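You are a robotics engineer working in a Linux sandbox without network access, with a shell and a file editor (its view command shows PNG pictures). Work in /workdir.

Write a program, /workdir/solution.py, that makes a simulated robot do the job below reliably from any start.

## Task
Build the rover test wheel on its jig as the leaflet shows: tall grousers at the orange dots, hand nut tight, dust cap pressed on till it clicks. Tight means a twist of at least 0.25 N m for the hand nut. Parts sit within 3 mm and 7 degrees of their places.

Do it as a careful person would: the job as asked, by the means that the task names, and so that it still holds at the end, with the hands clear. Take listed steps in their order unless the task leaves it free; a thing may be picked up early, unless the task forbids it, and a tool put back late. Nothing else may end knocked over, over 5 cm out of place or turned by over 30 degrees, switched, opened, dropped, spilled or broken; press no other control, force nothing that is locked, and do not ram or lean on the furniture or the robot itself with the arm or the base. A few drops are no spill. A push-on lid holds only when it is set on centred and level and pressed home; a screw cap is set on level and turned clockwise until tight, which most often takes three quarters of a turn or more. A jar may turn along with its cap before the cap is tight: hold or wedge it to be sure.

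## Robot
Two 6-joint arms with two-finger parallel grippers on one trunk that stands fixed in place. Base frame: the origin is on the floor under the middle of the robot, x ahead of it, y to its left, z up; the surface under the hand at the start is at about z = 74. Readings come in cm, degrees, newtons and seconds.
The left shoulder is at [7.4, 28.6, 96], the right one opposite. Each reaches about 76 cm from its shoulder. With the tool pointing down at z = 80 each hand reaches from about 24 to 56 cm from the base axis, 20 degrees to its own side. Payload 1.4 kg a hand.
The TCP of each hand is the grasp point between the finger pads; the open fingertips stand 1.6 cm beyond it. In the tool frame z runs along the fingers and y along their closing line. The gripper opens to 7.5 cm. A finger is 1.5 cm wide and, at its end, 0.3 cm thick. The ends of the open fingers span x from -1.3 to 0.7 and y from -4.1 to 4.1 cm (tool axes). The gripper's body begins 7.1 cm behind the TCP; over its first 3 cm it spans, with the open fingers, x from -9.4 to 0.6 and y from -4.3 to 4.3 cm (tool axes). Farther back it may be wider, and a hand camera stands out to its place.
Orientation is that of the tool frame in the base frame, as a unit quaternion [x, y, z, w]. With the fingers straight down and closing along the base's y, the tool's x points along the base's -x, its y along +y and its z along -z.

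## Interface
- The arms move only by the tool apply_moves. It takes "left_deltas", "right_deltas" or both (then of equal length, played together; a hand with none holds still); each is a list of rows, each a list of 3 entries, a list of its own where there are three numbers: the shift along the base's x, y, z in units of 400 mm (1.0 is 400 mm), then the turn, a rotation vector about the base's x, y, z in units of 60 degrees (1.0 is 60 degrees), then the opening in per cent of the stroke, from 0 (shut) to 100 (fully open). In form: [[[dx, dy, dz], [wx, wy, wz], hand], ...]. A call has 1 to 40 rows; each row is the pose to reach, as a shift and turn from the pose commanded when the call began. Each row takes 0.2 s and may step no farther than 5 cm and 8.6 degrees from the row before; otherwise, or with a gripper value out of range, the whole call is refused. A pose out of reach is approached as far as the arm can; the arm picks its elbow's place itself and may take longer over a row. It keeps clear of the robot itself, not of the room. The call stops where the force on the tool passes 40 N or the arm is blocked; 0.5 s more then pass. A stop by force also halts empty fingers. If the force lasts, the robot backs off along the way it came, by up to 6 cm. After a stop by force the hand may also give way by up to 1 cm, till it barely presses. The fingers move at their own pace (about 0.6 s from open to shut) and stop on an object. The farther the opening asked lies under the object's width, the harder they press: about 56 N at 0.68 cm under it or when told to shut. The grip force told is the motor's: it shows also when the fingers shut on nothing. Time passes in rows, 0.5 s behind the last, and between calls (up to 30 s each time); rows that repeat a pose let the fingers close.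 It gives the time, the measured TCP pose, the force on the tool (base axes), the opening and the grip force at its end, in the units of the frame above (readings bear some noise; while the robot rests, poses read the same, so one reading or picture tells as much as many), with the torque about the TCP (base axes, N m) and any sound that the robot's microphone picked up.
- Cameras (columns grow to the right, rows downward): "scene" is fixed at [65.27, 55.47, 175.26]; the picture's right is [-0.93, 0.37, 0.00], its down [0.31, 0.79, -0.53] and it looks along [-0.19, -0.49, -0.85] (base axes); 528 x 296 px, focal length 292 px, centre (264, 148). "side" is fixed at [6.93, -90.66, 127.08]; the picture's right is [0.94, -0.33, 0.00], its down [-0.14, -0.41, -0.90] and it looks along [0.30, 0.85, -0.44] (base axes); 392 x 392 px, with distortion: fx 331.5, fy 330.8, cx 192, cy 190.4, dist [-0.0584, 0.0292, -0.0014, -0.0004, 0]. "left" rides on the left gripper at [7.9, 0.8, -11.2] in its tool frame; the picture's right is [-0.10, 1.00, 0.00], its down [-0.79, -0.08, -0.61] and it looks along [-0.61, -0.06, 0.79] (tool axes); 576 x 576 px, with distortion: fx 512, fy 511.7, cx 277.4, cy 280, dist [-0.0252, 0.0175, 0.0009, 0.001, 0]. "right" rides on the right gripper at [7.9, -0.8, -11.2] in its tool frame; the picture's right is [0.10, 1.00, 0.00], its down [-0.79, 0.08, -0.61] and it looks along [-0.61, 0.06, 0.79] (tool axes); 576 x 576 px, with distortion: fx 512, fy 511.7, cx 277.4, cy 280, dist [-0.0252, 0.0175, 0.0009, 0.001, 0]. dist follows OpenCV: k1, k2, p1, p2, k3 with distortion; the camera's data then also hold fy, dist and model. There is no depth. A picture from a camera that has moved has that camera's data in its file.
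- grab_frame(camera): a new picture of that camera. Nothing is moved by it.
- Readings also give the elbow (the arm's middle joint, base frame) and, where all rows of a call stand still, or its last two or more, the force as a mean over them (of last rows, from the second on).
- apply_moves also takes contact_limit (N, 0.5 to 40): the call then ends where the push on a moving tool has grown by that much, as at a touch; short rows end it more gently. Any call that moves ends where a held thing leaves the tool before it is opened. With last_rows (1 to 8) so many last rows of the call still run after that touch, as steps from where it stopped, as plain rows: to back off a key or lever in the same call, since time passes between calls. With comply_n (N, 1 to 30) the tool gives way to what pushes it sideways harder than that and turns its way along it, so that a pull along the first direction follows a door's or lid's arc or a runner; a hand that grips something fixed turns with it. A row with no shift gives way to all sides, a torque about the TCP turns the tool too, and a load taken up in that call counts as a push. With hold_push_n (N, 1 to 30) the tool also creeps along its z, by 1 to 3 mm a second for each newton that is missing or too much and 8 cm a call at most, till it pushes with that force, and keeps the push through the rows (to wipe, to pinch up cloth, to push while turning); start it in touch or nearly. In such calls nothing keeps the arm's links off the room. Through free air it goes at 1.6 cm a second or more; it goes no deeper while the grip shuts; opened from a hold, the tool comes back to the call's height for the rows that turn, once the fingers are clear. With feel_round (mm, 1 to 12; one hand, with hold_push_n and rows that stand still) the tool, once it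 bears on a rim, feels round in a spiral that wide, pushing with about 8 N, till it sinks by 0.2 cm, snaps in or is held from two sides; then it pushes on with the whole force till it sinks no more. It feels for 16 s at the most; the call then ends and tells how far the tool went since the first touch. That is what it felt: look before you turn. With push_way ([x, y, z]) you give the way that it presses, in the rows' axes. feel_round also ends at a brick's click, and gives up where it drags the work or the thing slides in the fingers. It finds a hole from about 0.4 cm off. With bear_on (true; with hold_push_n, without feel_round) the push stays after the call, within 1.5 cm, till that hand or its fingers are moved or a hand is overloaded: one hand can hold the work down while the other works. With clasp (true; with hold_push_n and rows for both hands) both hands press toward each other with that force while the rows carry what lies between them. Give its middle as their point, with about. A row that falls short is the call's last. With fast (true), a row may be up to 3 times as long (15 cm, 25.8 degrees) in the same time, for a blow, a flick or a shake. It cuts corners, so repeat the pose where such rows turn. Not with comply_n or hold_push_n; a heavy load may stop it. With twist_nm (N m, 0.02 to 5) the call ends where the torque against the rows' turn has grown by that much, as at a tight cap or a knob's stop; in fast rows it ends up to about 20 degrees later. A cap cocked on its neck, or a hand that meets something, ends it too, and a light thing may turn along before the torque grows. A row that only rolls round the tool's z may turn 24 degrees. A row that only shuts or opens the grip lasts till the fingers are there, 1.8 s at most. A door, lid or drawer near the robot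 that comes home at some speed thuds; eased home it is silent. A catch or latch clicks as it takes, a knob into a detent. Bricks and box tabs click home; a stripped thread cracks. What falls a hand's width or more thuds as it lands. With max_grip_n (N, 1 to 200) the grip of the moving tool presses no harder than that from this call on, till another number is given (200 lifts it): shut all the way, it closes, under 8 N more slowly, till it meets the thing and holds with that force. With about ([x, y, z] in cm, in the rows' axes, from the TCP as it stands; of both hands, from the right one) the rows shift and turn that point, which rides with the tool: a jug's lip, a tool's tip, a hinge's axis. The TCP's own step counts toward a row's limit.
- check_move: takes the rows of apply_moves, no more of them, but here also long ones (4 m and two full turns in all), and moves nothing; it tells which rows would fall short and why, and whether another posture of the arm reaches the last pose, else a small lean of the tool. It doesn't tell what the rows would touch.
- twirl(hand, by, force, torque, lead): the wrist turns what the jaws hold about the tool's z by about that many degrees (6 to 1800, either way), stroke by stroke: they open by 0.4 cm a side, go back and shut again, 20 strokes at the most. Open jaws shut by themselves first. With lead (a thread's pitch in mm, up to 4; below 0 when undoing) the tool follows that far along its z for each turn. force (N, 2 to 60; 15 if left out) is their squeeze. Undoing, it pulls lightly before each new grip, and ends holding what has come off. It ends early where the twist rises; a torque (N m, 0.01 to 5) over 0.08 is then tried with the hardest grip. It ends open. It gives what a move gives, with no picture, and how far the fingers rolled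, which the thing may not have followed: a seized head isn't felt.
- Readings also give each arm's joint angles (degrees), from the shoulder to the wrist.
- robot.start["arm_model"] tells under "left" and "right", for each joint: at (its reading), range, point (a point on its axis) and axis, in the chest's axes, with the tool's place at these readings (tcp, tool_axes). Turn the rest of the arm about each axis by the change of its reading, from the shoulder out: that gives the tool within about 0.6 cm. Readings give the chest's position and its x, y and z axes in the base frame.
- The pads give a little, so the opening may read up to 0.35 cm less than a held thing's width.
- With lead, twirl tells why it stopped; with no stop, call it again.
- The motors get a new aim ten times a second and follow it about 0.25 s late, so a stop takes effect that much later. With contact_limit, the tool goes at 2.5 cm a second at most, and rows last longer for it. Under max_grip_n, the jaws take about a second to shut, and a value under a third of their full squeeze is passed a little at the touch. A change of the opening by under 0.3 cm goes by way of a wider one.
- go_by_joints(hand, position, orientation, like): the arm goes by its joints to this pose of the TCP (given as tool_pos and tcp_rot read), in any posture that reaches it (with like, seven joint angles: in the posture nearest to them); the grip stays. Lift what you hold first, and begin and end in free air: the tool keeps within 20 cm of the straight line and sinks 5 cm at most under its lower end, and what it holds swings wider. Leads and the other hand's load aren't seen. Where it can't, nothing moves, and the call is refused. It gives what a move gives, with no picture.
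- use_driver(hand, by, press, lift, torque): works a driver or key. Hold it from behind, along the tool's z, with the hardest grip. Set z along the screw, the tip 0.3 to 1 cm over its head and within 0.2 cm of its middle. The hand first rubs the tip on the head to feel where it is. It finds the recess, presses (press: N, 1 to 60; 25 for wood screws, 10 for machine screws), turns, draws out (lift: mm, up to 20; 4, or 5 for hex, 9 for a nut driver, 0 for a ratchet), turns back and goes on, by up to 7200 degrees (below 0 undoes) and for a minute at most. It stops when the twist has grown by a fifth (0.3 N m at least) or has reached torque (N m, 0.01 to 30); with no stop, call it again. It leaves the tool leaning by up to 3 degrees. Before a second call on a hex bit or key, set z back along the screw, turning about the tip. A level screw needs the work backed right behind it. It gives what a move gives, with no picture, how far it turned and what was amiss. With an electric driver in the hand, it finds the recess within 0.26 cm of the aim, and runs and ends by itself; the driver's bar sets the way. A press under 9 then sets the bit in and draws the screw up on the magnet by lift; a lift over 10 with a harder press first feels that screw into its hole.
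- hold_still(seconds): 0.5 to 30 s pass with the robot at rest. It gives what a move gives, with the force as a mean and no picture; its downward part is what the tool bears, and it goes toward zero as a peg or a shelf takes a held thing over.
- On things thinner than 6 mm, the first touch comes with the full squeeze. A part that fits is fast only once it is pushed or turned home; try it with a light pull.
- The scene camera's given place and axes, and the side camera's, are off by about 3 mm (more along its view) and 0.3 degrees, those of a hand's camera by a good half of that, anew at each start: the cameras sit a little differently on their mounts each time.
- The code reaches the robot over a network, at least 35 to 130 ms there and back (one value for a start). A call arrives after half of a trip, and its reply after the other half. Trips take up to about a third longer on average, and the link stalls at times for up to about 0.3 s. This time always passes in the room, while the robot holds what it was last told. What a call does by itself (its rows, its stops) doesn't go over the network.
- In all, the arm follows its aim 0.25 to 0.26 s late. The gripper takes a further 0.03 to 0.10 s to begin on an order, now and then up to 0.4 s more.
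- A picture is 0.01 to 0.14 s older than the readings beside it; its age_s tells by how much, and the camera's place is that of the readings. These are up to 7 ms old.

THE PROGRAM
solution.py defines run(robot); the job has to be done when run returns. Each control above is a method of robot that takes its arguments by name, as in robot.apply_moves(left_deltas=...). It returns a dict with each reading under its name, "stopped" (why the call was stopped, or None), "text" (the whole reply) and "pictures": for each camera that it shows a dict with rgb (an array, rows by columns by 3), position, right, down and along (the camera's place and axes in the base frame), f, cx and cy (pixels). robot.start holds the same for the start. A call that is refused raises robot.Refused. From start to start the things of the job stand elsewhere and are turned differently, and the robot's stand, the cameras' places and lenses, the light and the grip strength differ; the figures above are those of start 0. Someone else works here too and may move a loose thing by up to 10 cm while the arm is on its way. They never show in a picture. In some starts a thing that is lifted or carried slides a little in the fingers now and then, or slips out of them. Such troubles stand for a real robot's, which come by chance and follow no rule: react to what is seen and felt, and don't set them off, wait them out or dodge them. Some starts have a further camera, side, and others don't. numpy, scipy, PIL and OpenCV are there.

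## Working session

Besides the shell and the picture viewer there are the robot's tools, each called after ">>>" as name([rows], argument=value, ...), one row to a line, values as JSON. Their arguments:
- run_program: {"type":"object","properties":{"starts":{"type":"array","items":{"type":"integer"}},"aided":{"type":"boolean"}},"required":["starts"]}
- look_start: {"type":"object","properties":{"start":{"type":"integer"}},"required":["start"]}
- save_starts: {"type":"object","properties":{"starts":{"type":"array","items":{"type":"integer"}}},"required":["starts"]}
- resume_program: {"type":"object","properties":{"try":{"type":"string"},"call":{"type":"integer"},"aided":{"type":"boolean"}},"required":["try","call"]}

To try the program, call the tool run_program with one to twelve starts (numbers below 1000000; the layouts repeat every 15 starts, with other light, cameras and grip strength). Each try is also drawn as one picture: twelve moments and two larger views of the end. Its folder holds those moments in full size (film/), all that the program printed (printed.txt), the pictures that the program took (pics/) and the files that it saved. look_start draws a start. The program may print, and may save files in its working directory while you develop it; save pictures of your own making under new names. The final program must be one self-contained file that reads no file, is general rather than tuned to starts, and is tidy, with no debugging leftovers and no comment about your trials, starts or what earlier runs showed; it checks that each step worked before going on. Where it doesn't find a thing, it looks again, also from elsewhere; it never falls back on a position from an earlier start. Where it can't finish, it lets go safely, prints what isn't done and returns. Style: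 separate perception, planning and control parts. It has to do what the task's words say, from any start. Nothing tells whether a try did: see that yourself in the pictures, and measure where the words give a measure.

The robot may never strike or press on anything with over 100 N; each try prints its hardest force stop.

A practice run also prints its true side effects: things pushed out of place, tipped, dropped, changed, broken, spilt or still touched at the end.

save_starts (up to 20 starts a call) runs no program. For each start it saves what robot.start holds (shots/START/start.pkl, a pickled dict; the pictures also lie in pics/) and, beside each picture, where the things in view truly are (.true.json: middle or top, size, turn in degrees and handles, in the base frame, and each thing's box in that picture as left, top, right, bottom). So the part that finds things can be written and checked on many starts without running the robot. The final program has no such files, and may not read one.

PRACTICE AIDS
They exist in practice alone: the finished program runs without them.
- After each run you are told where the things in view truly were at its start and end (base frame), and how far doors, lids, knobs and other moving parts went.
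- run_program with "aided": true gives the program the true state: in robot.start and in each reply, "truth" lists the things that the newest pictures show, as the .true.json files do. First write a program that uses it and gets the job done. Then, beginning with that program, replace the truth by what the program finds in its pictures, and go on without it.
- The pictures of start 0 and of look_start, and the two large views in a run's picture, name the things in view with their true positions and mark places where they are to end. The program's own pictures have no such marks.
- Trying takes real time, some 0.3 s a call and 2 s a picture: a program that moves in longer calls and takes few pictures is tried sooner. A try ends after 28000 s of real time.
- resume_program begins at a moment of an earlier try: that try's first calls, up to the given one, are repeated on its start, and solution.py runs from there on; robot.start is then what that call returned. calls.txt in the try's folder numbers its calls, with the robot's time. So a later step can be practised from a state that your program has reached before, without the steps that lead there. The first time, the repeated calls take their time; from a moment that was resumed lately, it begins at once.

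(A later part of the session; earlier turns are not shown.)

```bash
cd /workdir && sed -n 290,557p src/f_planning.py
```

```text
        """The arm and the grip that turn the nut farthest at one go, with its yaws before and after."""
        yaws, options = np.arange(0, 360, 4.0), []
        ignore = [self.bench.jig, *self.bench.find(NUT, self.bench.mounted)]
        for arm, grip in itertools.product(self.arms, grips_for(NUT, 0)):
            tools = shift(*self.bench.jig.pose[:3, 3]) @ turn(Z, yaws) @ grip.pose
            free = np.isfinite(self.pose_costs(arm, tools, grip.opening, (NUT_Z - 0.4, STUD_TOP + 1), ignore))
            runs = [np.cumprod(np.roll(free, -k - 1)[::-1]).sum() for k in range(len(yaws))]
            first, span = yaws[np.argmax(runs)], 4.0 * (max(runs) - 1)
            spare = max(4.0, (span - 140) / 2)
            options.append((min(span, 150) - 60 * grip.cost, arm, grip, first - spare, first - span + spare))
        _, arm, grip, first, last = max(options, key=lambda option: option[0])
        if first - last < 20:
            raise Trouble("no hand can turn the nut")
        return arm, grip, first, last

    # ----- transfers

    def openness(self, points, cap, ignore=()):
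        """How far points of the mat are from all that stands on it, up to the cap."""
        things = [thing for thing in self.bench.things + self.bench.fittings if thing not in ignore]
        posts = np.stack([np.c_[points[:, :2], np.full(len(points), MAT_Z + z)] for z in (0.2, 1.5, 4.0)], 1)
        return least_distances(posts, 0.0, things, cap)

    def free_spots(self, clear, ignore=()):
        """A few places on the mat that are this far from everything."""
        points = self.bench.chart.points[::4, ::4].reshape(-1, 2)
        points = points[self.bench.off_mat(points) < -3.5]
        room = self.openness(points, clear + 4, ignore)
        spots = []
        for wish in ((30, 0), (37, 17), (37, -17), (40, 32), (40, -32)):
            score = np.where(room > clear, room - 0.25 * norm(points - wish, axis=1), -np.inf)
            if np.isfinite(score.max()) and all(norm(points[score.argmax()] - spot) > 4 for spot in spots):
                spots.append(points[score.argmax()])
        return spots

    def source(self, thing):
        """The place from which a loose part is taken; it may lie under the wheel's rim."""
        corners = transform(inv(self.bench.jig.pose) @ thing.pose, thing.shape.corners)
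        under = (norm(corners[:, :2], axis=1) < WHEEL_RADIUS + 1) & (corners[:, Z] < DRUM_Z)
        return Place(thing.pose, 4.0, thing, sheltered=under.any() and self.bench.landmark is not self.bench.jig)

    def stages(self, shape, stance, ignore=()):
        """Places on the mat where a part can be set down to be taken up anew."""
        return [Place(shift(x, y, MAT_Z) @ rest, 3.0)
                for x, y in self.free_spots(shape.radius + 1.5, ignore) for rest in shape.rests(stance, 20)]

    def place_costs(self, arm, shape, grips, places, ignore=()):
        """For each grip and place: the cost of the best of the part's symmetries, and the tool there."""
        local = shape.symmetries @ np.array([grip.pose for grip in grips])[:, None]
        tools = np.array([place.pose for place in places])[:, None] @ local[:, None]
        rises = np.array([place.rise for place in places])[:, None, None] * (0, 0.4, 1)
        openings = np.array([grip.opening for grip in grips])[:, None, None]
        costs = self.pose_costs(arm, tools, openings, rises, ignore, [[place.sheltered] for place in places])
        return (costs.min(2) + [place.cost for place in places],
                local[np.arange(len(grips))[:, None], costs.argmin(2)])

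    def blindness(self, arm, shape, places, tools):
        """The cost of a poor view of the seats: a hand that leans back hides them, and a low camera misjudges depth."""
        poses = np.array([place.pose for place in places])
        tools = poses @ tools
        sight = unit((tools @ arm.camera)[..., :3, 3] - transform(poses, [shape.middle])[:, 0])
        costs = np.maximum(4 * tools[..., Z, X] - 0.5, 0) + np.maximum(25 - np.arcsin(sight[..., Z]) / RAD, 0) / 8
        return costs * [place.seat is not None for place in places]

    def transfers(self, shape, stance, sources, targets, ignore=()):
        """The cheapest transfer from each source to each target; None where there is none."""
        table = [[None] * len(targets) for _ in sources]
        for arm in self.arms if sources and targets else ():
            grips = grips_for(shape, stance)
            if sources[0].thing:
                found = [self.place_costs(arm, shape, grips, [source], [source.thing]) for source in sources]
                take, taken = (np.concatenate(part, 1) for part in zip(*found))
                usable = np.flatnonzero(np.isfinite(take).any(1))
                if not len(usable):
                    continue
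                grips, take, taken = [grips[k] for k in usable], take[usable], taken[usable]
                give, put = self.place_costs(arm, shape, grips, targets, ignore)
            else:
                give, put = self.place_costs(arm, shape, grips, targets, ignore)
                usable = np.flatnonzero(np.isfinite(give).any(1))
                if not len(usable):
                    continue
                grips, give, put = [grips[k] for k in usable], give[usable], put[usable]
                take, taken = self.place_costs(arm, shape, grips, sources, ignore)
            own = np.array([grip.cost for grip in grips])
            blind = self.blindness(arm, shape, targets, put)
            totals = (take + own[:, None])[:, :, None] + (give + blind)[:, None, :]
            for s, t in zip(*np.nonzero(np.isfinite(totals.min(0)))):
                g = totals[:, s, t].argmin()
                if table[s][t] is None or totals[g, s, t] < table[s][t].cost:
                    table[s][t] = Transfer(totals[g, s, t], arm, grips[g], sources[s], taken[g, s],
                                           targets[t], put[g, t])
        return table

    def by_stages(self, source, targets):
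        """The first transfer of the cheapest way over one or two stages, and that way's cost."""
        shape, ignore = source.thing.shape, [source.thing]
        stance = shape.stance_of(source.pose)
        upright = self.stages(shape, 0, ignore)
        onward = costs_of(self.transfers(shape, 0, upright, targets, ignore), targets).min(1, initial=np.inf)
        upright, onward = [place for place, cost in zip(upright, onward) if cost < np.inf], onward[onward < np.inf]
        first = self.transfers(shape, stance, [source], upright, ignore)[0]
        totals = costs_of([first], upright)[0] + onward + self.STAGING_COST
        if totals.min(initial=np.inf) == np.inf and upright:
            # A round part that is upside down goes by way of its rim.
            halfway = stance if shape in GROUSERS else min(stance, 1)
            between = self.stages(shape, halfway, ignore)
            second = costs_of(self.transfers(shape, halfway, between, upright, ignore), upright)
            first = self.transfers(shape, stance, [source], between, ignore)[0]
            totals = costs_of([first], between)[0] + (second + onward).min(1) + 2 * self.STAGING_COST
        return (first[totals.argmin()], totals.min()) if totals.min(initial=np.inf) < np.inf else (None, np.inf)

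    def toward(self, seats):
        """The next pick and place that brings a loose part toward one of these seats, or None."""
        shape, jig = seats[0].shape, self.bench.jig.pose
        targets = [Place(shift(z=drop) @ jig @ seat.pose, seat.clear - drop, seat=seat, drop=drop)
                   for seat in seats for drop in seat.drops]
        sources = [self.source(thing) for thing in self.bench.find(shape)]
        upright = [source for source in sources if shape.stance_of(source.pose) == 0]
        table = self.transfers(shape, 0, upright, targets)
        costs = costs_of(table, targets)
        pairs = zip(*linear_sum_assignment(np.minimum(costs, 2 * self.STAGING_COST + 1)))
        direct = min((table[s][t] for s, t in pairs if table[s][t]), key=lambda move: move.cost, default=None)
        if direct and direct.cost < self.STAGING_COST + 1.5:
            return direct
        for source in sorted(sources, key=lambda source: source not in upright):
            staged, cost = self.by_stages(source, targets)
            if staged:
                return direct if direct and direct.cost < cost else staged
        return direct

    def clearing(self, shape):
        """A pick and place that takes a small part away from beside a part of this shape, or None."""
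        pairs = [(norm(thing.middle - other.middle) - shape.radius, other) for thing in self.bench.find(shape)
                 for other in self.bench.loose if other is not thing and other.shape.colour]
        for _, other in sorted((pair for pair in pairs if pair[0] < 8), key=lambda pair: pair[0]):
            stance = other.shape.stance_of(other.pose)
            moves = self.transfers(other.shape, stance, [self.source(other)], self.stages(other.shape, stance), [other])[0]
            if any(moves):
                return min(filter(None, moves), key=lambda move: move.cost)
        return None

    def ways_out(self, thing):
        """The directions in which a crowded part can slide over the mat, each with the room that it gains."""
        corners = transform(thing.pose, np.unique(thing.shape.corners.round(1), axis=0))
        if abs(corners[:, Z].min() - MAT_Z) > 0.7:
            return []
        ways = turn(Z, np.arange(0, 360, 15))[:, :3, X]
        slides = ways[:, None] * np.linspace(0, Shove.LENGTH, 4)[:, None]
        swept = (slides[:, 1:, None] + corners).reshape(len(ways), -1, 3)
        free = least_distances(swept, 0.0, [other for other in self.bench.obstacles() if other is not thing], 1.0) > 0
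        before, after = (self.openness(thing.middle + slides[:, k], 7.0, [thing]) for k in (0, -1))
        good = free & (after > before + 0.5) & (self.bench.off_mat(thing.middle + slides[:, -1]) < -2)
        return list(zip(ways[good], (after - before)[good]))

    def shoving(self, shape):
        """A push that takes a crowded part of this shape into the open, or None."""
        grips = [Grip((0, 0, 0), heading, tilt, 0.0) for heading in range(0, 360, 20) for tilt in TILTS[::2]]
        poses, shoves = np.array([grip.pose for grip in grips]), []
        for thing, arm in itertools.product(self.bench.find(shape), self.arms):
            source, corners = self.source(thing), transform(thing.pose, shape.corners)
            for way, gain in self.ways_out(thing):
                x, y, _ = thing.middle + way * (((corners - thing.middle) @ way).min() - 1.1)
                starts, slide = shift(x, y, corners[:, Z].min()) @ poses, way * (Shove.LENGTH + 0.7)
                # The flat of a finger pushes best.
                costs = [grip.cost for grip in grips] - np.abs(poses[:, :3, Y] @ way) - gain / 2
                for share, rises, ignore in ((0, (0, 1.6, 4), []), (0.5, (0,), [thing]), (1, (0, 1.6, 4), [thing])):
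                    live = np.isfinite(costs)
                    tools = shift(*slide * share) @ starts[live]
                    costs[live] += self.pose_costs(arm, tools, 0.0, rises, ignore, source.sheltered and not share) / 2
                best, taken = costs.argmin(), inv(thing.pose) @ starts
                if np.isfinite(costs[best]):
                    target = Place(shift(*slide) @ thing.pose, 4.0)
                    shoves.append(Shove(costs[best], arm, grips[best], source, taken[best], target, taken[best]))
        return min(shoves, key=lambda shove: shove.cost, default=None)

    def shun(self, move):
        """Keeps later transfers away from the tool pose at which this one has failed."""
        pose = move.target.pose @ move.put if move.arm.held else move.source.thing.pose @ move.taken
        self.shunned.append((move.arm.side, pose))

    def refuge(self, move):
        """A pose at which the held part of a failed transfer can be set down."""
        shape = move.source.thing.shape
        places = self.stages(shape, shape.stance_of(move.origin)) if shape.colour else []
        if places:
            costs, tools = self.place_costs(move.arm, shape, [move.grip], places)
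            costs = costs[0] + [distance(place.pose, move.origin) / 50 for place in places]
            if np.isfinite(costs.min()):
                return places[costs.argmin()].pose @ tools[0, costs.argmin()] @ inv(move.grip.pose)
        return move.origin

    def resting_tool(self, arm, grip, goal):
        """The tool pose that sets the held part down at the goal, as nearly level as the room allows."""
        corners = arm.held.shape.corners
        for share in (0.0, 0.3, 0.6, 1.0):
            tool = blend(goal @ inv(arm.held.pose), goal @ grip.pose, share)
            gap = transform(tool @ arm.held.pose, corners)[:, Z].min() - transform(goal, corners)[:, Z].min()
            tool = shift(z=-gap) @ tool
            if self.room_at(arm, tool, grip.opening) > -0.3:
                return tool
        return shift(z=max((tool - goal @ grip.pose)[Z, 3], 0.0)) @ goal @ grip.pose

    def next_transfer(self, seats):
        """The next pick and place on the way to one of these seats, with less room if need be; or None."""
        shape = seats[0].shape
        move = self.toward(seats)
        if move is None and self.shunned:
            self.shunned = []
            move = self.toward(seats)
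        usual = self.least_room
        for self.least_room in (0.05, -0.2):
            move = move or self.toward(seats) or self.clearing(shape) or self.shoving(shape)
        self.least_room = usual
        return move


class Lookout:
    """Picks camera poses that show the bench bit by bit, and then again from other sides."""

    def __init__(self, planner):
        self.bench, self.points = planner.bench, planner.bench.zone_points(2.0, MAT_Z + 1.5)
        options = [self.options(planner, arm) for arm in planner.arms]
        self.arms = np.repeat(planner.arms, [len(tools) for tools, _, _ in options])
        self.tools, self.joints, self.sees = (np.concatenate(part) for part in zip(*options))
        self.fresh = np.ones(len(self.tools))

    def options(self, planner, arm):
        """An arm's poses over the bench, their joints, and which points each shows clear of the fingers."""
        grid = itertools.product(range(-80, 81, 10), (18, 24, 30, 36, 42), (98, 107), range(-60, 61, 30), (-10, 5, 20))
        foot = shift(*arm.chain.base[:2, 3])
        tools = np.array([foot @ turn(Z, bearing) @ shift(reach, 0, z) @ turn(Z, heading) @ turn(Y, tilt) @ DOWN
                          for bearing, reach, z, heading, tilt in grid])
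        tools = tools[(arm.chain.slack(arm.joints_for(tools)) > 6) & (tools[:, Y, 3] * SIDES[arm.side] > -10)]
        tools = tools[planner.room(arm, arm.joints_for(tools), STROKE, cap=4.0) > 3.0]
        view = arm.first_view
        clear = np.pad(~view.blocked()[1:-1, 1:-1], 1)
        margins = cv2.distanceTransform(np.uint8(clear), cv2.DIST_L2, 3)
        local = transform(inv(tools @ arm.camera), self.points)
        margins = view.sample(margins, view.project(transform(view.pose, local)))
        return tools, arm.joints_for(tools), (margins * local[..., Z] / view.focal[0] > 2.8) & (norm(local, axis=2) < 50)

    def behind_wheel(self):
        """For each pose and point, whether the drum on the jig is in the way."""
        eyes = (self.tools @ [arm.camera for arm in self.arms])[:, None, :3, 3]
        hidden = np.zeros(self.sees.shape, bool)
        for drum, z in itertools.product(self.bench.find(DRUM, self.bench.mounted), np.linspace(0, DRUM_HEIGHT, 3)):
            share = (drum.pose[Z, 3] + z - self.points[:, Z:]) / (eyes - self.points)[..., Z:]
            hidden |= norm((self.points + share * (eyes - self.points) - drum.middle)[..., :2], axis=-1) < 9.5
        return hidden

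    def tour(self, place=None):
        """Arms and their poses, without end; they look round the place at first, if one is given."""
        need = np.ones(len(self.points))
        if place is not None:
            need += 50 * np.exp(-(norm(self.points[:, :2] - place[:2], axis=1) / 10) ** 2)
        sees, same_arm = self.sees & ~self.behind_wheel(), np.ones(len(self.tools), bool)
        while True:
            ways = norm(self.joints - [arm.joints for arm in self.arms], axis=1) + 500 * ~same_arm
            best = int(np.argmax(sees @ need * self.fresh / (1 + ways / 400)))
            same_arm = self.arms == self.arms[best]
            need[sees[best]] *= 0.08
            self.fresh *= 1 - 0.8 * same_arm * np.exp(-(norm(self.joints - self.joints[best], axis=1) / 25) ** 2)
            yield self.arms[best], self.tools[best]


def costs_of(table, targets):
    return np.reshape([move.cost if move else np.inf for row in table for move in row], (len(table), len(targets)))
```

```bash
cd /workdir && cat src/g_control.py
```

```text
# ======================================================================================
# Control
# ======================================================================================

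class Stopped(Trouble):
    """The robot ended a move early."""


class Link:
    """The connection to the robot, with its latest readings and all that it has heard."""

    def __init__(self, robot):
        self.robot, self.readings, self.sounds = robot, dict(robot.start), []

    def call(self, name, **arguments):
        try:
            reply = getattr(self.robot, name)(**arguments)
        except self.robot.Refused as refusal:
            raise Trouble(f"the robot refused: {refusal}") from refusal
        self.readings.update(reply)
        self.sounds += re.findall(r"\w+", str(reply.get("heard") or ""))
        return reply

    @property
    def clicked(self):
        """Whether something has clicked home and not popped off again."""
        sounds = [sound for sound in self.sounds if sound in ("click", "snap", "pop")]
        return bool(sounds) and sounds[-1] != "pop"

    def picture(self, camera):
        return self.call("grab_frame", camera=camera)["pictures"][camera]


class Arm:
    """Moves one arm to true poses, in spite of its reading errors, its friction and its softness.

    Each joint is a spring between its command and its place. The command leads the joint by the
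    friction, on the side toward which it moves, and by the sag under the load. A move ends with a
    run-up in which every joint turns the same way as in the descent that may follow.
    """

    COMPLIANCE = np.array([0.72, 0.72, 0.72, 5.7, 5.7, 5.7])
    FRICTION = np.array([0.15, 0.38, 0.25, 0.25, 0.3, 0.17])
    RUN_UP, RUN_UP_HEIGHT = np.array([0.55, 0.3, 0.0, 0.0, 0.5, 0.5]), 0.6
    EASING = (0.0, 0.0, 0.2, 0.45, 0.68, 0.86, 0.96, 1.0)
    ROW_LENGTH, ROW_TURN, MOST_ROWS = 4.2, 7.5, 40

    def __init__(self, link, side, calibration):
        self.link, self.side, self.calibration = link, side, calibration
        self.chain = calibration.chains[side]
        self.command, self.aim, self.ways = self.joints, self.joints, np.zeros(6)
        self.asked_opening, self.held, self.bearing, self.pressing = STROKE, None, False, 0.0
        picture = link.robot.start["pictures"][side]
        self.camera = inv(self.pose_as_read) @ View(picture).pose
        self.first_view = HandView(picture, side, self.joints, self.camera, STROKE, self.load)

    def reading(self, name):
        return self.link.readings[f"{self.side}_{name}"]

    @property
    def pose_as_read(self):
        return pose_from(Rotation.from_quat(self.reading("tcp_rot")).as_matrix(), self.reading("tool_pos"))

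    @property
    def joints(self):
        return self.chain.inverse(self.pose_as_read)

    @property
    def opening(self):
        return float(self.reading("grip_width"))

    @property
    def load(self):
        """Where, in the tool frame, the hand bears a weight, and that weight less what it presses down with."""
        if not self.held:
            return PAD, -self.pressing
        return self.held.middle, 9.81 * self.held.shape.weight * self.bearing - self.pressing

    @property
    def tool(self):
        return self.tool_at(self.joints)

    def tool_at(self, joints):
        return self.calibration.tool(self.side, joints, self.load)

    def joints_for(self, tool):
        return self.calibration.joints(self.side, tool, self.load)

    def reachable(self, tools):
        joints = self.joints_for(np.asarray(tools))
        if self.chain.slack(joints).min() < 0.5:
            raise Trouble(f"a pose is out of the {self.side} arm's reach")
        return joints

    def look(self):
        """A picture from the hand's camera, placed as well as is known."""
        view = HandView(self.link.picture(self.side), self.side, self.joints, self.camera, self.opening, self.load)
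        self.calibration.move_on(self.side, view.joints)
        self.calibration.place(view)
        return view

    # ----- rows

    def efforts(self, path, lengths, turn_limit):
        """How many rows each step of a path of joints takes."""
        poses = self.chain.forward(path)
        steps = inv(poses[:-1]) @ poses[1:]
        turns = Rotation.from_matrix(steps[:, :3, :3]).magnitude() / RAD
        return np.maximum(norm(steps[:, :3, 3], axis=1) / lengths, turns / turn_limit)

    def timed(self, path, lengths):
        """Rows along a path of joints, no longer than the lengths given for its points."""
        lengths = np.broadcast_to(np.minimum(lengths, self.ROW_LENGTH), len(path))[1:]
        efforts = np.maximum(self.efforts(path, lengths, np.minimum(self.ROW_TURN, 3 * lengths)),
                             np.abs(np.diff(path, axis=0)).max(1) / 10)
        total = np.append(0, np.cumsum(efforts + 1e-9))
        marks = np.linspace(0, total[-1], 1 + math.ceil(total[-1]))[1:]
        return list(np.transpose([np.interp(marks, total, column) for column in path.T]))

    def straight(self, start, end, step):
        """Rows along a straight line of the tool, the last step shorter."""
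        way = max(distance(start, end), norm(offset(inv(start) @ end)[3:]) / 6)
        count = max(1, math.ceil(way / step))
        shares = [(k + 1) / count for k in range(count - 1)] + ([1 - 0.3 / count] if way > 0.8 else []) + [1.0]
        return list(self.reachable([blend(start, end, share) for share in shares]))

    def lead(self, joints):
        point, weight = self.load
        return self.ways * self.FRICTION + self.COMPLIANCE * self.chain.torques(joints, point, (0, 0, weight))

    def send(self, commands, opening=None, **options):
        """Sends joint commands as rows. Gives why the robot stopped, or None."""
        path = np.vstack([self.command, commands])
        counts = np.ceil(self.efforts(path, 4.8, 8.3) + 1e-9).astype(int)
        commands = np.vstack([np.linspace(a, b, count + 1)[1:] for a, b, count in zip(path, path[1:], counts)])
        self.asked_opening = self.asked_opening if opening is None else float(np.clip(opening, 0, STROKE))
        for first in range(0, len(commands), self.MOST_ROWS):
            some = commands[first:first + self.MOST_ROWS]
            start, poses = self.chain.forward(self.command), self.chain.forward(some)
            turns = Rotation.from_matrix(poses[:, :3, :3] @ start[:3, :3].T).as_rotvec(degrees=True)
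            rows = [[((pose - start)[:3, 3] / 40).tolist(), (spin / 60).tolist(), 100 * self.asked_opening / STROKE]
                    for pose, spin in zip(poses, turns)]
            reply = self.link.call("apply_moves", **{f"{self.side}_deltas": rows}, **options)
            self.command = some[-1]
            stopped = reply["stopped"] or ("out of reach" if "out of reach" in reply["text"] else None)
            if stopped:
                self.command, self.aim, self.pressing = self.joints, self.joints, 0.0
                self.held = None if "left the tool" in stopped else self.held
                return stopped
        return None

    def follow(self, rows, opening=None, trust=1.0, **options):
        """Takes the joints through the rows. In free air, what is missed at the end is trusted to last."""
        commands = []
        for row in rows:
            self.ways = np.where(np.abs(row - self.aim) > 0.03, np.sign(row - self.aim), self.ways)
            self.aim = row
            commands.append(row + self.lead(row))
        stopped = self.send(commands, opening, **options)
        if stopped:
            raise Stopped(f"the {self.side} arm was stopped: {stopped}")
        self.command = self.command + trust * (self.joints - self.aim)

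    # ----- moves

    def go(self, goal, path=None, lengths=2.0, opening=None, onward=(), trust=1.0):
        """Goes along the path, if one is given, to the goal joints, and on through the onward ones."""
        down = self.chain.inverse(shift(z=-0.2) @ self.chain.forward(goal)) - goal
        start = goal - down * self.RUN_UP_HEIGHT / 0.2 - np.where(down < -0.002, -1, 1) * self.RUN_UP
        path = np.linspace(self.joints, goal, 5) if path is None else path
        rows = self.timed(path + (start - goal) * np.linspace(0, 1, len(path))[:, None] ** 3, lengths)
        rows += [start + share * (goal - start) for share in self.EASING[2 * bool(len(onward)):]]
        self.follow(rows + list(onward), opening, trust)

    def slide(self, tool, step, trust=0.0, **options):
        """Moves the aim straight to a tool pose, whatever the tool meets."""
        self.follow(self.straight(self.tool_at(self.aim), tool, step), trust=trust, **options)

    def lift(self, height, sheltered=False):
        """Goes up, as far as the arm reaches."""
        tool = self.tool
        way = way_up(tool, sheltered)
        joints = self.joints_for(np.array([shift(*way * z) @ tool for z in np.linspace(0, height, 8)]))
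        joints = joints[np.cumprod(self.chain.slack(joints) > 1) > 0]
        if len(joints) > 1:
            self.follow(self.timed(joints, np.linspace(0.6, 3.0, len(joints))), trust=0.5)

    def set_opening(self, opening, **options):
        self.send([self.command], opening, **options)

    def press(self, force):
        """Presses straight down with a force, or stops pressing. Tells whether it got that far."""
        commands = []
        for self.pressing in np.linspace(self.pressing, force, 2 + int(abs(force - self.pressing) / 2))[1:]:
            commands.append(self.aim + self.lead(self.aim))
        return not self.send(commands)

    def twist(self, point):
        """The torque (N m) with which the hand turns clockwise about an upright line through the point."""
        lever = (self.tool[:3, 3] - point) / 100
        return self.reading("ft_torque")[Z] + np.cross(lever, self.reading("ft_force"))[Z]

    def set_bearing(self, bearing):
        """Takes the held part's weight over, or hands it over, with the tool where it is."""
        self.bearing = bearing
        self.follow([self.joints] * 2, trust=0.0)
```

```bash
cd /workdir && sed -n 1,330p src/h_task.py
```

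```text
# ======================================================================================
# The task: getting about and finding things
# ======================================================================================

FULL_GRIP = 200


class Workplace:
    """The robot at its bench: it knows where things are and gets its hands there."""

    SURVEY_VIEWS, SEARCH_VIEWS = 14, 30

    def __init__(self, robot):
        self.link = Link(robot)
        jig_pose = self.rough_jig_pose()
        self.calibration = Calibration(robot.start, jig_pose)
        self.bench = Bench(jig_pose)
        self.eyes = Eyes(self.calibration, self.bench)
        self.arms = [Arm(self.link, side, self.calibration) for side in SIDES]
        self.planner, self.lookout = Planner(self.bench, self.arms), None
        self.empty = {shape: list(seats) for shape, seats in STEPS.items()}

    @property
    def wanted(self):
        return {shape: len(seats) for shape, seats in self.empty.items()}

    def rough_jig_pose(self):
        """The likeliest place of the jig in any camera's picture."""
        chart, guesses = Chart((22, 78), (-40, 40), 0.5), []
        pictures = self.link.readings["pictures"]
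        for again, camera in itertools.product((False, True), ("scene", "left", "right", "side")):
            if camera in pictures:
                view = View(self.link.picture(camera) if again else pictures[camera])
                guesses += guess_flat(view, JIG, chart, MAT_Z, count=1)
                if guesses and guesses[-1][0] > 0.55:
                    break
        if not guesses:
            raise Trouble("the jig is not to be seen")
        return max(guesses, key=lambda guess: guess[0])[1]

    def travel(self, arm, tool, opening=None):
        """Takes a hand to a pose by a free way, with the other arm out of the way."""
        self.park(self.planner.other(arm))
        cramped = opening is not None and self.planner.room_at(arm, arm.tool, opening) < 0
        self.go(arm, arm.reachable(tool), None if cramped else opening)
        if cramped:
            arm.set_opening(opening)

    def go(self, arm, goal, opening=None, ignore=(), onward=(), trust=1.0):
        width = arm.opening if opening is None else max(opening, arm.opening)
        path, room = self.planner.route(arm, goal, width, ignore)
        arm.go(goal, path, np.maximum(1.4 * room, 1.5), opening, onward, trust)

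    def park(self, arm):
        home = np.array([20.0 * SIDES[arm.side], 2, -2, 75, 0, 0])
        if norm(arm.joints - home) > 10:
            self.go(arm, home)

    def nearest_arm(self, point):
        return min(self.arms, key=lambda arm: norm(arm.chain.base[:2, 3] - point[:2]))

    def view_from(self, arm, tool):
        """A view from the empty hand at a pose, or from as far as it gets."""
        with contextlib.suppress(Trouble):
            self.travel(arm, tool, STROKE)
        return arm.look()

    def face(self, arm, thing, away, choice):
        """Turns a hand's camera on a thing; later choices look from other sides. Tells whether it could."""
        tools = self.planner.viewpoints(arm, thing.middle, away, tilt=-25)
        if not len(tools):
            return False
        corners = np.unique(thing.shape.corners.round(1), axis=0)
        others = [other for other in self.bench.things if other is not thing]
        shown = np.array([in_sight(eye, thing, corners, others, 0.0).mean() for eye in (tools @ arm.camera)[:, :3, 3]])
        tools = tools[shown >= 0.8 * shown.max()]
        self.travel(arm, self.planner.spread_out(arm, tools[:25], choice + 1)[-1], None if arm.held else STROKE)
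        return True

    def calibrate(self, arm):
        """Learns an arm's errors from views of the bare jig."""
        sighted, camera = 0, None
        for away in (31, 38, 27):
            tools = self.planner.viewpoints(arm, self.bench.jig.pose[:3, 3] + (0, 0, 4), away, tilt=-20)
            tools = tools[tools[:, 2, 3] > MAT_Z + STUD_TOP + 4]
            for tool in self.planner.spread_out(arm, tools[:60], 4) if len(tools) else ():
                view = self.view_from(arm, tool)
                if camera is None:
                    camera = camera_on_hand(view)
                    arm.camera = view.camera = arm.camera if camera is None else camera
                    self.calibration.place(view)
                if self.eyes.sight_jig(view):
                    sighted += 1
                    self.eyes.sight_holders(view)
            if sighted >= 3:
                return
        if not sighted:
            raise Trouble(f"the {arm.side} hand's camera does not find the jig")

    def roam(self, count, place=None):
        """So many views of the bench, one by one; the first ones show the place, if one is given."""
        for arm, tool in itertools.islice(self.lookout.tour(place), count):
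            view = self.view_from(arm, tool)
            self.eyes.sight_holders(view)
            yield view

    def survey(self):
        """Learns the arms' errors, looks over the whole bench and takes stock of the loose parts."""
        for arm in self.arms[::-1]:
            self.calibrate(arm)
        self.lookout, views = Lookout(self.planner), []
        for view in self.roam(self.SURVEY_VIEWS):
            for fit in (self.eyes.spot_flat(view, shape) for shape in (DRUM, COVER)):
                if fit and fit.seen > 0.5:
                    self.eyes.learn_level(view, fit)
            views.append(view)
        for view in views:
            self.calibration.place(view)
        self.eyes.reseat()
        self.eyes.take_stock(views, self.wanted)
        note("survey", [(shape.name, len(self.bench.find(shape))) for shape in STEPS if self.missing(shape)])
        self.search(STEPS)

    def missing(self, shape):
        return len(self.bench.find(shape)) < self.wanted[shape]

    def search(self, shapes, place=None):
        """Looks for the parts of these shapes that are missing, first round the place, if one is given."""
        views = self.roam(self.SEARCH_VIEWS, place)
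        while any(map(self.missing, shapes)) and (view := next(views, None)):
            for shape in filter(self.missing, shapes):
                self.eyes.sight_kind(view, shape)
            note("search", [(shape.name, len(self.bench.find(shape))) for shape in shapes if self.missing(shape)])

    def standing(self, arm, thing, highest, expected=0.0):
        """How much higher than expected a part stands on the jig, seen from here or from elsewhere; or None."""
        heights = []
        for choice in range(4):
            arm = self.nearest_arm(thing.middle) if choice else arm
            with contextlib.suppress(Trouble):
                if choice == 0 or self.face(arm, thing, 22, choice - 1):
                    view = arm.look()
                    self.eyes.sight_wheel(view)
                    height = self.eyes.sight_seated(view, thing, highest)
                    heights += [] if height is None else [height - expected]
            if len(heights) > 1 or (heights and heights[0] < SEATED):
                break
        return min(heights, default=None)


# ======================================================================================
# The task: the nut
# ======================================================================================

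class NutDriver:
    """Turns the nut down with one hand, stroke by stroke, and measures the twist that it bears."""

    # The running grip slips before the twist can do harm. The twist aimed at leaves room for the joints' friction.
    RUNNING_GRIP, SNUG_TWIST, TIGHT_TWIST = 40, 0.15, 0.55
    MOST_TURNS, MOST_TRIES = 12, 6

    def __init__(self, place, nut):
        self.place, self.nut = place, nut
        self.arm, self.grip, self.first, self.last = place.planner.best_stroke()
        self.height, self.snug, self.idle = THREAD_LENGTH, False, [0.12]

    @property
    def axis(self):
        return self.place.bench.jig.pose[:3, 3]

    @property
    def yaw(self):
        return self.first + wrap(yaw_of(self.arm.tool @ inv(self.grip.pose)) - self.first + 90) - 90

    @property
    def twist(self):
        return self.arm.twist(self.axis) - np.median(self.idle)

    def tool(self, yaw, lift=0.0):
        return shift(*self.axis) @ shift(z=NUT_Z + self.height + lift) @ turn(Z, yaw) @ self.grip.pose

    def swing(self, start, end, lift):
        yaws = np.linspace(start, end, 3 + int(abs(end - start) / 8))
        return list(self.arm.reachable([self.tool(yaw, lift) for yaw in yaws]))

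    def reach_down(self):
        """Brings the open fingers down beside the nut, by sight."""
        arm, eyes = self.arm, self.place.eyes
        self.place.travel(arm, self.tool(self.first, 2.8), self.grip.opening)
        view = arm.look()
        eyes.sight_wheel(view)
        height = eyes.sight_seated(view, self.nut, STUD_TOP - NUT_Z)
        self.height = self.height if height is None else max(height, 0.0)
        note(" screw", arm.side, self.first, self.last, tilt_of(self.grip.pose), self.height)
        hover = self.tool(self.first, 1.5)
        arm.go(arm.reachable(hover), onward=arm.straight(hover, self.tool(self.first), 0.6), trust=0.5)

    def take_hold(self, force):
        self.arm.set_opening(0.0, max_grip_n=force)
        if not self.grip.holds(self.arm.opening):
            raise Trouble("the fingers missed the nut")

    def run_down(self):
        """Turns the nut through a stroke, or till it is snug."""
        self.take_hold(self.RUNNING_GRIP)
        try:
            self.arm.follow(self.swing(self.yaw, self.last, -0.25), trust=0.0, twist_nm=self.SNUG_TWIST)
        except Stopped:
            self.snug = True
            return
        self.snug = self.twist > self.SNUG_TWIST
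        if not self.snug:
            self.idle.append(self.arm.twist(self.axis))
        note("  stroke", self.height, self.arm.twist(self.axis), (inv(self.place.bench.jig.pose) @ self.arm.tool @ inv(self.grip.pose))[:3, 3], self.arm.reading("grip_force"))

    def twist_home(self):
        """Turns the snug nut on, little by little. Gives the twist if it gets tight, else None."""
        self.take_hold(FULL_GRIP)
        twists = []
        for yaw in np.arange(self.yaw - 2, self.last, -2.0):
            self.arm.follow([self.arm.reachable(self.tool(yaw, -0.1))] * 2, trust=0.0)
            twists.append(self.twist)
            note("  twist", yaw, twists[-1], self.arm.reading("ft_torque"), self.arm.reading("grip_force"))
            # One reading may be far too high, so the twist has to last for three steps.
            if len(twists) >= 3 and min(twists[-3:]) >= self.TIGHT_TWIST:
                return min(twists[-3:])
            if len(twists) >= 6 and np.median(twists[-3:]) < self.SNUG_TWIST:
                self.snug = False
                break
        return None

    def swing_back(self):
        yaw = self.yaw
        self.height = max(self.height - THREAD_PITCH * (self.first - yaw) / 360, 0.0)
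        rows = [self.arm.reachable(self.tool(yaw))] * 2 + self.swing(yaw, self.first, 0.1)
        self.arm.follow(rows, self.grip.opening, trust=0.5)

    def screw(self):
        self.reach_down()
        for _ in range(math.ceil(360 * self.MOST_TURNS / (self.first - self.last))):
            if not self.snug:
                self.run_down()
            if self.snug and self.yaw > self.last + 14:
                twist = self.twist_home()
                if twist:
                    return twist
            if self.snug or self.yaw < self.last + 30:
                self.swing_back()
        raise Trouble("the nut does not get tight")

    def tighten(self):
        """Gives the twist (N m) that the tight nut has borne."""
        for tries_left in reversed(range(self.MOST_TRIES)):
            try:
                return self.screw()
            except Trouble as trouble:
                note("TROUBLE", trouble)
                if not tries_left:
                    raise
            finally:
                self.arm.follow([self.arm.joints] * 2, self.grip.opening, trust=0.0)
                self.arm.lift(4.0)


# ======================================================================================
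# The task: the leaflet's steps
# ======================================================================================

class Job(Workplace):
    """Takes the parts up one by one, puts them on the jig and sees that they are there."""

    MOST_SETBACKS = 8
    # The camera is least sure of depth, so a part is tried this far beyond its seat along the line of sight.
    GROUSER_AIMS, AXLE_AIMS = (0.04, 0.2, -0.13, 0.04, 0.3), (0.0, -0.25, 0.25)

    def __init__(self, robot):
        super().__init__(robot)
        self.twist, self.doubts = None, []

    # ----- taking parts up and setting them down

    def inspect(self, move):
        """Looks at the part of a transfer from close by, till it is seen where the hand expects it."""
        arm, thing = move.arm, move.source.thing
        room = self.planner.room_at(arm, thing.pose @ move.taken, move.grip.opening, [thing])
        for _ in range(3):
            expected = thing.pose
            self.travel(arm, self.planner.look_before(arm, expected @ move.taken, thing), STROKE)
            view = arm.look()
            self.eyes.sight_holders(view)
            if thing not in self.eyes.sight_kind(view, thing.shape, thing.middle):
                self.bench.forget(thing)
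                raise Trouble(f"the {thing.shape.name} is not where it was")
            change = offset(inv(expected) @ thing.pose)
            note("pick", arm.side, thing.shape.name, thing.middle, "change", change, "cost", move.cost, "seat" if move.target.seat else "stage")
            if self.planner.room_at(arm, thing.pose @ move.taken, move.grip.opening, [thing]) < min(room - 0.25, 0.1):
                raise Trouble(f"the {thing.shape.name} has moved")
            if norm(change[:3]) < 2.0 and norm(change[3:]) < 15:
                return

    def reach_for(self, move):
        """Brings the fingers down beside the part of a transfer, where it is seen to lie. Gives by how much they miss."""
        self.inspect(move)
        arm, thing, grip = move.arm, move.source.thing, move.grip
        grasp = thing.pose @ move.taken
        hover, low = (shift(*way_up(grasp, move.source.sheltered) * z) @ grasp for z in (move.source.rise, 0.7))
        descent = arm.straight(hover, low, 1.2) + arm.straight(low, shift(z=-grip.press) @ grasp, 0.35)
        arm.set_opening(grip.opening)
        self.go(arm, arm.reachable(hover), None, [thing], descent, trust=0.0)
        miss = (inv(arm.tool) @ grasp @ shift(*PAD))[:3, 3] - PAD
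        if norm(miss) > 1.0:
            raise Trouble(f"the fingers do not get down to the {thing.shape.name}")
        return miss

    def shove(self, move):
        """Pushes the part of a transfer over the mat, and finds it again."""
        self.reach_for(move)
        arm, thing = move.arm, move.source.thing
        self.bench.forget(thing)
        arm.slide(shift(*(move.target.pose - move.source.pose)[:3, 3]) @ arm.tool_at(arm.aim), 0.5)
        note(" SHOVED", (move.target.pose - move.source.pose)[:3, 3], arm.reading("ft_force"))
        arm.lift(move.target.rise)
        self.search([thing.shape], arm.tool[:3, 3])

    def pick(self, move):
        """Takes up the part of a transfer."""
        miss = self.reach_for(move)
        arm, thing, grip = move.arm, move.source.thing, move.grip
```

```bash
cd /workdir && sed -n 330,621p src/h_task.py
```

```text
        arm, thing, grip = move.arm, move.source.thing, move.grip
        arm.set_opening(0.0, max_grip_n=FULL_GRIP)
        note(" miss", miss, "width", arm.opening, grip.width)
        self.bench.forget(thing)
        if not grip.holds(arm.opening):
            raise Trouble(f"the fingers missed the {thing.shape.name}")
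        arm.held, arm.bearing = Thing(thing.shape, shift(miss[X], 0, miss[Z]) @ inv(grip.pose)), True
        arm.lift(move.source.rise, move.source.sheltered)
        self.check_held(arm, grip)

    def check_held(self, arm, grip):
        """Sees how the held part sits in the fingers. Gives the view, and the part as it blocks the sight."""
        view = arm.look()
        if not grip.holds(arm.opening):
            raise Trouble(f"the {arm.held.shape.name} has slipped out of the fingers")
        self.eyes.sight_held(view, arm.held)
        return view, [Thing(arm.held.shape, view.tool @ arm.held.pose)]

    def release(self, arm, grip, rise, resting=True):
        """Lets the held part go and draws the hand up."""
        if resting:
            arm.set_bearing(False)
        arm.set_opening(grip.opening)
        arm.held = None
        with contextlib.suppress(Stopped):
            arm.lift(rise)

    def set_down(self, arm, grip, goal):
        """Sets the held part down at a pose on the bench."""
        self.travel(arm, shift(z=3.0) @ self.planner.resting_tool(arm, grip, goal))
        self.eyes.sight_holders(*self.check_held(arm, grip))
        tool = self.planner.resting_tool(arm, grip, goal)
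        hover, rest = shift(z=1.5) @ tool, shift(z=-0.3) @ tool
        arm.go(arm.reachable(hover), onward=arm.straight(hover, rest, 0.5), trust=0.0)
        note(" set down", offset(inv(goal) @ arm.tool @ arm.held.pose))
        self.bench.loose.append(Thing(arm.held.shape, shift(*(arm.tool @ arm.held.pose - goal)[:2, 3]) @ goal))
        self.release(arm, grip, 4.0)

    def recover(self, move):
        """Frees the hand after a transfer has failed; a part that it still holds is set down."""
        arm = move.arm
        sheltered = move.source.sheltered and arm.tool[Z, 3] < MAT_Z + DRUM_Z + 2
        for tries_left in (2, 1, 0):
            try:
                if not (arm.held and move.grip.holds(arm.opening)):
                    arm.held = None
                    arm.set_opening(max(move.grip.opening, arm.opening))
                    arm.lift(4.0, sheltered)
                    return
                foot = transform(arm.tool @ arm.held.pose, arm.held.shape.corners)[:, Z].min()
                on_jig = norm((arm.tool - self.bench.jig.pose)[:2, 3]) < 12
                arm.lift(max(MAT_Z + STUD_TOP + 1 - foot, 0.5) if on_jig else 2.0)
                self.set_down(arm, move.grip, self.planner.refuge(move) if tries_left else move.origin)
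                return
            except Trouble as trouble:
                note("TROUBLE", trouble)
                if not tries_left:
                    raise

    # ----- putting parts on the jig

    def approach(self, move):
        """Brings the held part over its seat, and both into sight. The spacer and the drum may hide the jig."""
        arm, seat = move.arm, move.target.seat
        for choice in range(3):
            if choice and self.face(arm, self.bench.landmark, 26, choice - 1):
                self.eyes.sight_wheel(*self.check_held(arm, move.grip))
            hover = shift(z=seat.clear) @ self.bench.seat_pose(seat) @ move.twin @ inv(arm.held.pose)
            # Till the wheel is seen from there, the hand may be lower than it seems.
            higher = shift(z=0.8) @ hover
            self.travel(arm, higher if self.planner.room_at(arm, higher, arm.opening) > 0 else hover)
            if self.eyes.sight_wheel(*self.check_held(arm, move.grip)) or seat.shape in (SPACER, DRUM):
                return

    def align(self, move, beyond):
        """Lines the held part up by sight, so far beyond its seat. Gives the pose that it is aimed at."""
        arm, seat = move.arm, move.target.seat
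        self.approach(move)
        for count in range(5):
            if count == 1:
                self.eyes.sight_wheel(*self.check_held(arm, move.grip))
            goal = self.bench.seat_pose(seat) @ move.twin
            if count < 2: truly(self, arm, goal)
            goal = shift(*beyond * unit((goal - arm.tool @ arm.camera)[:2, 3])) @ goal
            if self.planner.room_at(arm, shift(z=move.target.drop) @ goal @ inv(arm.held.pose), arm.opening) < -0.3:
                raise Trouble(f"the {seat.shape.name} sits badly in the fingers")
            hover = shift(z=seat.clear) @ goal
            error = offset(inv(hover) @ arm.tool @ arm.held.pose)
            note("  err", error)
            if norm(error[:2]) < seat.play and norm(error[3:]) < 1.5:
                break
            arm.go(arm.reachable(hover @ inv(arm.held.pose)), trust=0.6)
        return goal

    def lower(self, arm, goal, height, step, trust=0.0):
        """Lowers the held part toward a height over the goal."""
        wanted = shift(z=height) @ goal
        arm.slide(wanted @ inv(arm.held.pose), step, trust)
        note(" lower", height, offset(inv(wanted) @ arm.tool @ arm.held.pose))

    def feel(self, arm, goal, height, radii):
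        """Circles round the goal with a light push, so that the held part may slip into its guide."""
        angles = np.arange(0, 1080, 45.0)
        circles = [shift(radius * math.cos(angle * RAD), radius * math.sin(angle * RAD), height)
                   for radius, angle in zip(np.linspace(*radii, len(angles)), angles)]
        tools = np.array(circles + [shift(z=height)] * 2) @ goal @ inv(arm.held.pose)
        arm.follow(list(arm.reachable(tools)), trust=0.0)
        note(" FEEL", radii, offset(inv(shift(z=height) @ goal) @ arm.tool @ arm.held.pose))

    def sink(self, arm, goal, height, step, enough, feeling=True):
        """Lowers the held part toward a height, feeling about if need be. Tells whether it got low enough."""
        def sunk():
            error = (arm.tool @ arm.held.pose - goal)[:3, 3]
            return self.link.clicked or (error[Z] < enough and norm(error[:2]) < 0.6)

        self.lower(arm, goal, height, step)
        for radii in ((0.25, 0.5), (0.5, 0.8)) if feeling else ():
            if not sunk():
                reached = (arm.tool @ arm.held.pose - goal)[Z, 3]
                self.feel(arm, goal, max(height, reached - 1.0), radii)
                if height < reached - 1.0:
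                    self.lower(arm, goal, height, step)
        return sunk()

    def enter(self, arm, seat, goal):
        """Lowers the held part into the mouth of its guide. Tells whether it went in."""
        if seat.clear > seat.entry + 2:
            self.lower(arm, goal, seat.entry + 0.8, 1.2, trust=0.7)
        slotted = seat.shape in GROUSERS
        sunk = self.sink(arm, goal, seat.entry - 1.2, 0.4, seat.entry - 0.6, feeling=not slotted)
        outside = slotted and (inv(self.bench.seat_pose(seat)) @ arm.tool @ arm.held.pose)[X, 3] > 0.35
        return sunk and not outside

    def insert(self, move):
        """Threads the held part on to its guide and takes it down to where it is let go."""
        arm, seat, drop = move.arm, move.target.seat, move.target.drop
        self.link.sounds.clear()
        for beyond in self.GROUSER_AIMS if seat.shape in GROUSERS else self.AXLE_AIMS:
            goal = self.align(move, beyond)
            if self.enter(arm, seat, goal):
                if seat.shape is CAP:
                    if self.click_home(arm):
                        return
                elif self.sink(arm, goal, drop or -0.4, 0.9, drop + 1.0 if drop else SEATED):
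                    return
            arm.lift(max(seat.clear - (arm.tool @ arm.held.pose - goal)[Z, 3], 0.5))
        raise Trouble(f"the {seat.shape.name} does not go in")

    def click_home(self, arm):
        """Presses the held cap down, harder and harder, till it clicks. Tells whether it did."""
        for force in range(4, 29, 4):
            if self.link.clicked or not arm.press(force):
                break
            note(" press", force, (inv(self.bench.jig.pose) @ arm.tool @ arm.held.pose)[:3, 3], tilt_of(arm.tool @ arm.held.pose), arm.reading("ft_force"))
        arm.press(0.0)
        return self.link.clicked

    def work_down(self, move):
        """Takes hold of a part that has stuck where it was let go, and works it down."""
        arm, grip, drop = move.arm, move.grip, move.target.drop
        goal = self.bench.seat_pose(move.target.seat) @ move.twin
        self.travel(arm, shift(z=drop + 3.0) @ goal @ grip.pose, grip.opening)
        arm.slide(shift(z=drop) @ goal @ grip.pose, 0.8)
        arm.set_opening(0.0, max_grip_n=FULL_GRIP)
        arm.held, arm.bearing = Thing(move.target.seat.shape, inv(grip.pose)), False
        try:
            self.feel(arm, goal, drop - 0.5, (0.3, 0.1))
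        finally:
            self.release(arm, grip, 4.0)

    def mount(self, move):
        """Brings the held part to its seat and sees that it is there."""
        arm, seat, drop = move.arm, move.target.seat, move.target.drop
        self.insert(move)
        self.release(arm, move.grip, min(seat.clear - drop, 7.0), resting=not drop)
        thing = Thing(seat.shape, self.bench.jig.pose @ seat.pose, seat.pose)
        self.bench.mounted.append(thing)
        expected = THREAD_LENGTH if seat.shape is NUT else 0.0
        height = self.standing(arm, thing, seat.entry, expected)
        note(" STANDING", height)
        if height is None:
            self.eyes.fallen.add(seat.shape)
            self.search([seat.shape], thing.middle)
            if not self.missing(seat.shape):
                self.bench.mounted.remove(thing)
                raise Trouble(f"the {seat.shape.name} has fallen off")
        self.empty[seat.shape].remove(seat)
        if height is not None and height > SEATED and seat.shape is not CAP:
            with contextlib.suppress(Trouble):
                self.work_down(move)
            height = self.standing(arm, thing, seat.entry, expected)
            note(" STANDING", height)
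        if height is None or height > SEATED:
            self.doubts.append(f"a {seat.shape.name} is not seen to sit in its place")

    def tighten(self):
        nut = self.bench.find(NUT, self.bench.mounted)[0]
        driver = NutDriver(self, nut)
        self.twist = driver.tighten()
        height = self.standing(driver.arm, nut, STUD_TOP - NUT_Z)
        note(" STANDING", height)
        if height is None or height > SEATED:
            self.doubts.append("the hand nut is tight, but not seen to be down on the washer")

    # ----- the leaflet

    def carry_out(self, move):
        """Makes a transfer. Tells whether it went well; if not, the hand is freed and the part is looked for."""
        try:
            if isinstance(move, Shove):
                self.shove(move)
            elif move.target.seat:
                self.pick(move)
                self.mount(move)
            else:
                self.pick(move)
                self.set_down(move.arm, move.grip, move.target.pose @ move.twin)
            return True
        except Trouble as trouble:
            note("TROUBLE", trouble)
            place = move.arm.tool[:3, 3]
            self.planner.shun(move)
            self.eyes.fallen.add(move.source.thing.shape)
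            self.recover(move)
            self.search([move.source.thing.shape], place)
            return False

    def install(self, shape):
        """Fills all seats for parts of one shape."""
        setbacks = 0
        while self.empty[shape]:
            if setbacks > self.MOST_SETBACKS:
                raise Trouble(f"the {shape.name} does not get to its place")
            if not self.bench.find(shape):
                self.search([shape], self.bench.jig.middle)
            if not self.bench.find(shape):
                raise Trouble(f"no {shape.name} is to be found")
            move = self.planner.next_transfer(self.empty[shape])
            if move is None:
                # No grip suits the parts as they are thought to lie, so they are looked at afresh.
                note("TROUBLE no grip")
                place = self.bench.find(shape)[0].middle
                for thing in self.bench.find(shape):
                    self.bench.forget(thing)
                self.search([shape], place)
                setbacks += 2
            elif self.carry_out(move):
                setbacks = 0 if move.target.seat else setbacks + 0.5
            else:
                setbacks += 1

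    def build(self):
        self.survey()
        for shape in STEPS:
            self.install(shape)
            if shape is NUT:
                self.tighten()

    def withdraw(self):
        """Takes both hands clear. A part that is still held is lowered on to what lies below it."""
        for arm in self.arms:
            if arm.held:
                foot = transform(arm.tool @ arm.held.pose, arm.held.shape.corners)[:, Z].min()
                with contextlib.suppress(Trouble):
                    arm.slide(shift(z=MAT_Z - foot) @ arm.tool, 0.5, contact_limit=15)
                arm.set_opening(min(arm.opening + 1.5, STROKE))
                arm.held = None
            for rise in (0.0, 8.0):
                with contextlib.suppress(Trouble):
                    if rise:
                        arm.lift(rise)
                    self.park(arm)
                    break

    def report(self):
        undone = [f"{count} x {shape.name} not fitted" for shape, count in self.wanted.items() if count]
        undone += ["the hand nut is not tight"] * (self.twist is None) + self.doubts
        if undone:
            return "Not done: " + "; ".join(undone) + "."
        return f"The wheel is built: the hand nut bore {self.twist:.2f} N m and the dust cap clicked."


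def run(robot):
    job = None
    try:
        job = Job(robot)
        job.build()
    except Trouble as trouble:
        print(f"Stopped: {trouble}.")
    if job:
        job.withdraw()
    print(job.report() if job else "Not done: the wheel is not begun.")
```

```bash
cd /workdir && cat sheet.py | head -30; grep -n "TROUBLE\|DROP\|GIVE UP\|STOP" runs/025_start11/notes.txt | head -60
```

```text
import sys,dev,cv2,numpy as np
run=sys.argv[1]; ks=list(map(int,sys.argv[2:]))
st,L=dev.looks(run)
ims=[]
for l in L:
    if l['k'] in ks:
        im=np.ascontiguousarray(l['picture']['rgb'][:,:,::-1]); cv2.putText(im,str(l['k']),(5,25),0,.8,(0,255,255),2); ims.append(cv2.resize(im,(480,480),interpolation=cv2.INTER_AREA))
while len(ims)%3: ims.append(ims[0]*0)
cv2.imwrite('/tmp/sheet.png',np.vstack([np.hstack(ims[i:i+3]) for i in range(0,len(ims),3)]))
98:[91 t231 cpu70] DROP tall grouser [42.98  4.37 89.81] [([43.5, 4.1, 77.8], 0, np.float64(12.1))]
99:[91 t231 cpu70] TROUBLE injected
110:[106 t270 cpu83] DROP tall grouser [43.9   6.39 89.52] [([44.4, 6.5, 77.8], 0, np.float64(11.6))]
111:[106 t270 cpu83] TROUBLE injected
208:[181 t425 cpu120] TROUBLE the tall grouser is not where it was
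366:[317 t706 cpu168] DROP short grouser [54.17 -7.   89.52] [([54.3, -7.4, 77.8], 0, np.float64(10.9))]
367:[317 t706 cpu168] TROUBLE injected
377:[331 t732 cpu171] DROP short grouser [43.41  0.75 89.39] [([44.8, -0.3, 77.8], 0, np.float64(11.4))]
378:[331 t732 cpu171] TROUBLE injected
394:[347 t766 cpu176] STOP stopped in row 20 (left hand): the arm was blocked (hand on something outside); the commanded pose is now the measured one []
395:[347 t766 cpu176] TROUBLE the left arm was stopped: stopped in row 20 (left hand): the arm was blocked (hand on something outside); the commanded pose is now the measured one
396:[348 t767 cpu176] STOP stopped in row 1 (left hand): the force on the tool passed its limit at 40 N (the readings are from after the stop); the commanded pose is now the measured one []
397:[348 t767 cpu176] TROUBLE the left arm was stopped: stopped in row 1 (left hand): the force on the tool passed its limit at 40 N (the readings are from after the stop); the commanded pose is now the measured one
398:[349 t768 cpu176] STOP stopped in row 1 (left hand): the force on the tool passed its limit at 40 N (the readings are from after the stop); the commanded pose is now the measured one []
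399:[349 t768 cpu176] TROUBLE the left arm was stopped: stopped in row 1 (left hand): the force on the tool passed its limit at 40 N (the readings are from after the stop); the commanded pose is now the measured one
400:[350 t769 cpu177] STOP stopped in row 1 (left hand): the force on the tool passed its limit at 40 N (the readings are from after the stop); the commanded pose is now the measured one []
401:[350 t769 cpu177] TROUBLE the left arm was stopped: stopped in row 1 (left hand): the force on the tool passed its limit at 40 N (the readings are from after the stop); the commanded pose is now the measured one
402:[350 t769 cpu177] GIVE UP the left arm was stopped: stopped in row 1 (left hand): the force on the tool passed its limit at 40 N (the readings are from after the stop); the commanded pose is now the measured one
426:[379 t823 cpu182] DROP washer [53.5  -9.03 87.54] [([53.4, -9.9, 75.3], 180, np.float64(13.5))]
427:[379 t823 cpu182] TROUBLE injected
458:[409 t880 cpu194] DROP hand nut [52.84 -6.96 88.56] [([52.6, -14.1, 77.0], 90, np.float64(17.7))]
459:[409 t880 cpu194] TROUBLE injected
475:[432 t934 cpu199] TROUBLE the fingers missed the hand nut
508:[469 t1034 cpu207] STOP stopped in row 19 (left hand): the torque grew by the amount asked; the commanded pose is now the measured one []
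516:[482 t1059 cpu207] STOP stopped in row 4 (left hand): the torque grew by the amount asked; the commanded pose is now the measured one []
528:[506 t1122 cpu207] STOP stopped in row 4 (left hand): the torque grew by the amount asked; the commanded pose is now the measured one []
538:[524 t1167 cpu207] STOP stopped in row 19 (left hand): the torque grew by the amount asked; the commanded pose is now the measured one []
545:[534 t1183 cpu208] STOP stopped in row 13 (left hand): the torque grew by the amount asked; the commanded pose is now the measured one []
580:[580 t1255 cpu210] DROP dust cap [45.29 -3.02 88.54] [([42.6, -5.1, 75.8], 180, np.float64(15.5))]
581:[580 t1255 cpu210] TROUBLE injected
631:[620 t1343 cpu216] TROUBLE the dust cap does not go in
691:[670 t1443 cpu219] TROUBLE the dust cap does not go in
747:[715 t1532 cpu223] TROUBLE the dust cap does not go in
805:[763 t1636 cpu229] TROUBLE the dust cap does not go in
862:[810 t1738 cpu236] TROUBLE the dust cap does not go in
923:[859 t1840 cpu242] TROUBLE the dust cap does not go in
976:[903 t1935 cpu248] TROUBLE the dust cap does not go in
1033:[949 t2034 cpu255] TROUBLE the dust cap does not go in
1038:[956 t2046 cpu256] GIVE UP the dust cap does not get to its place
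```

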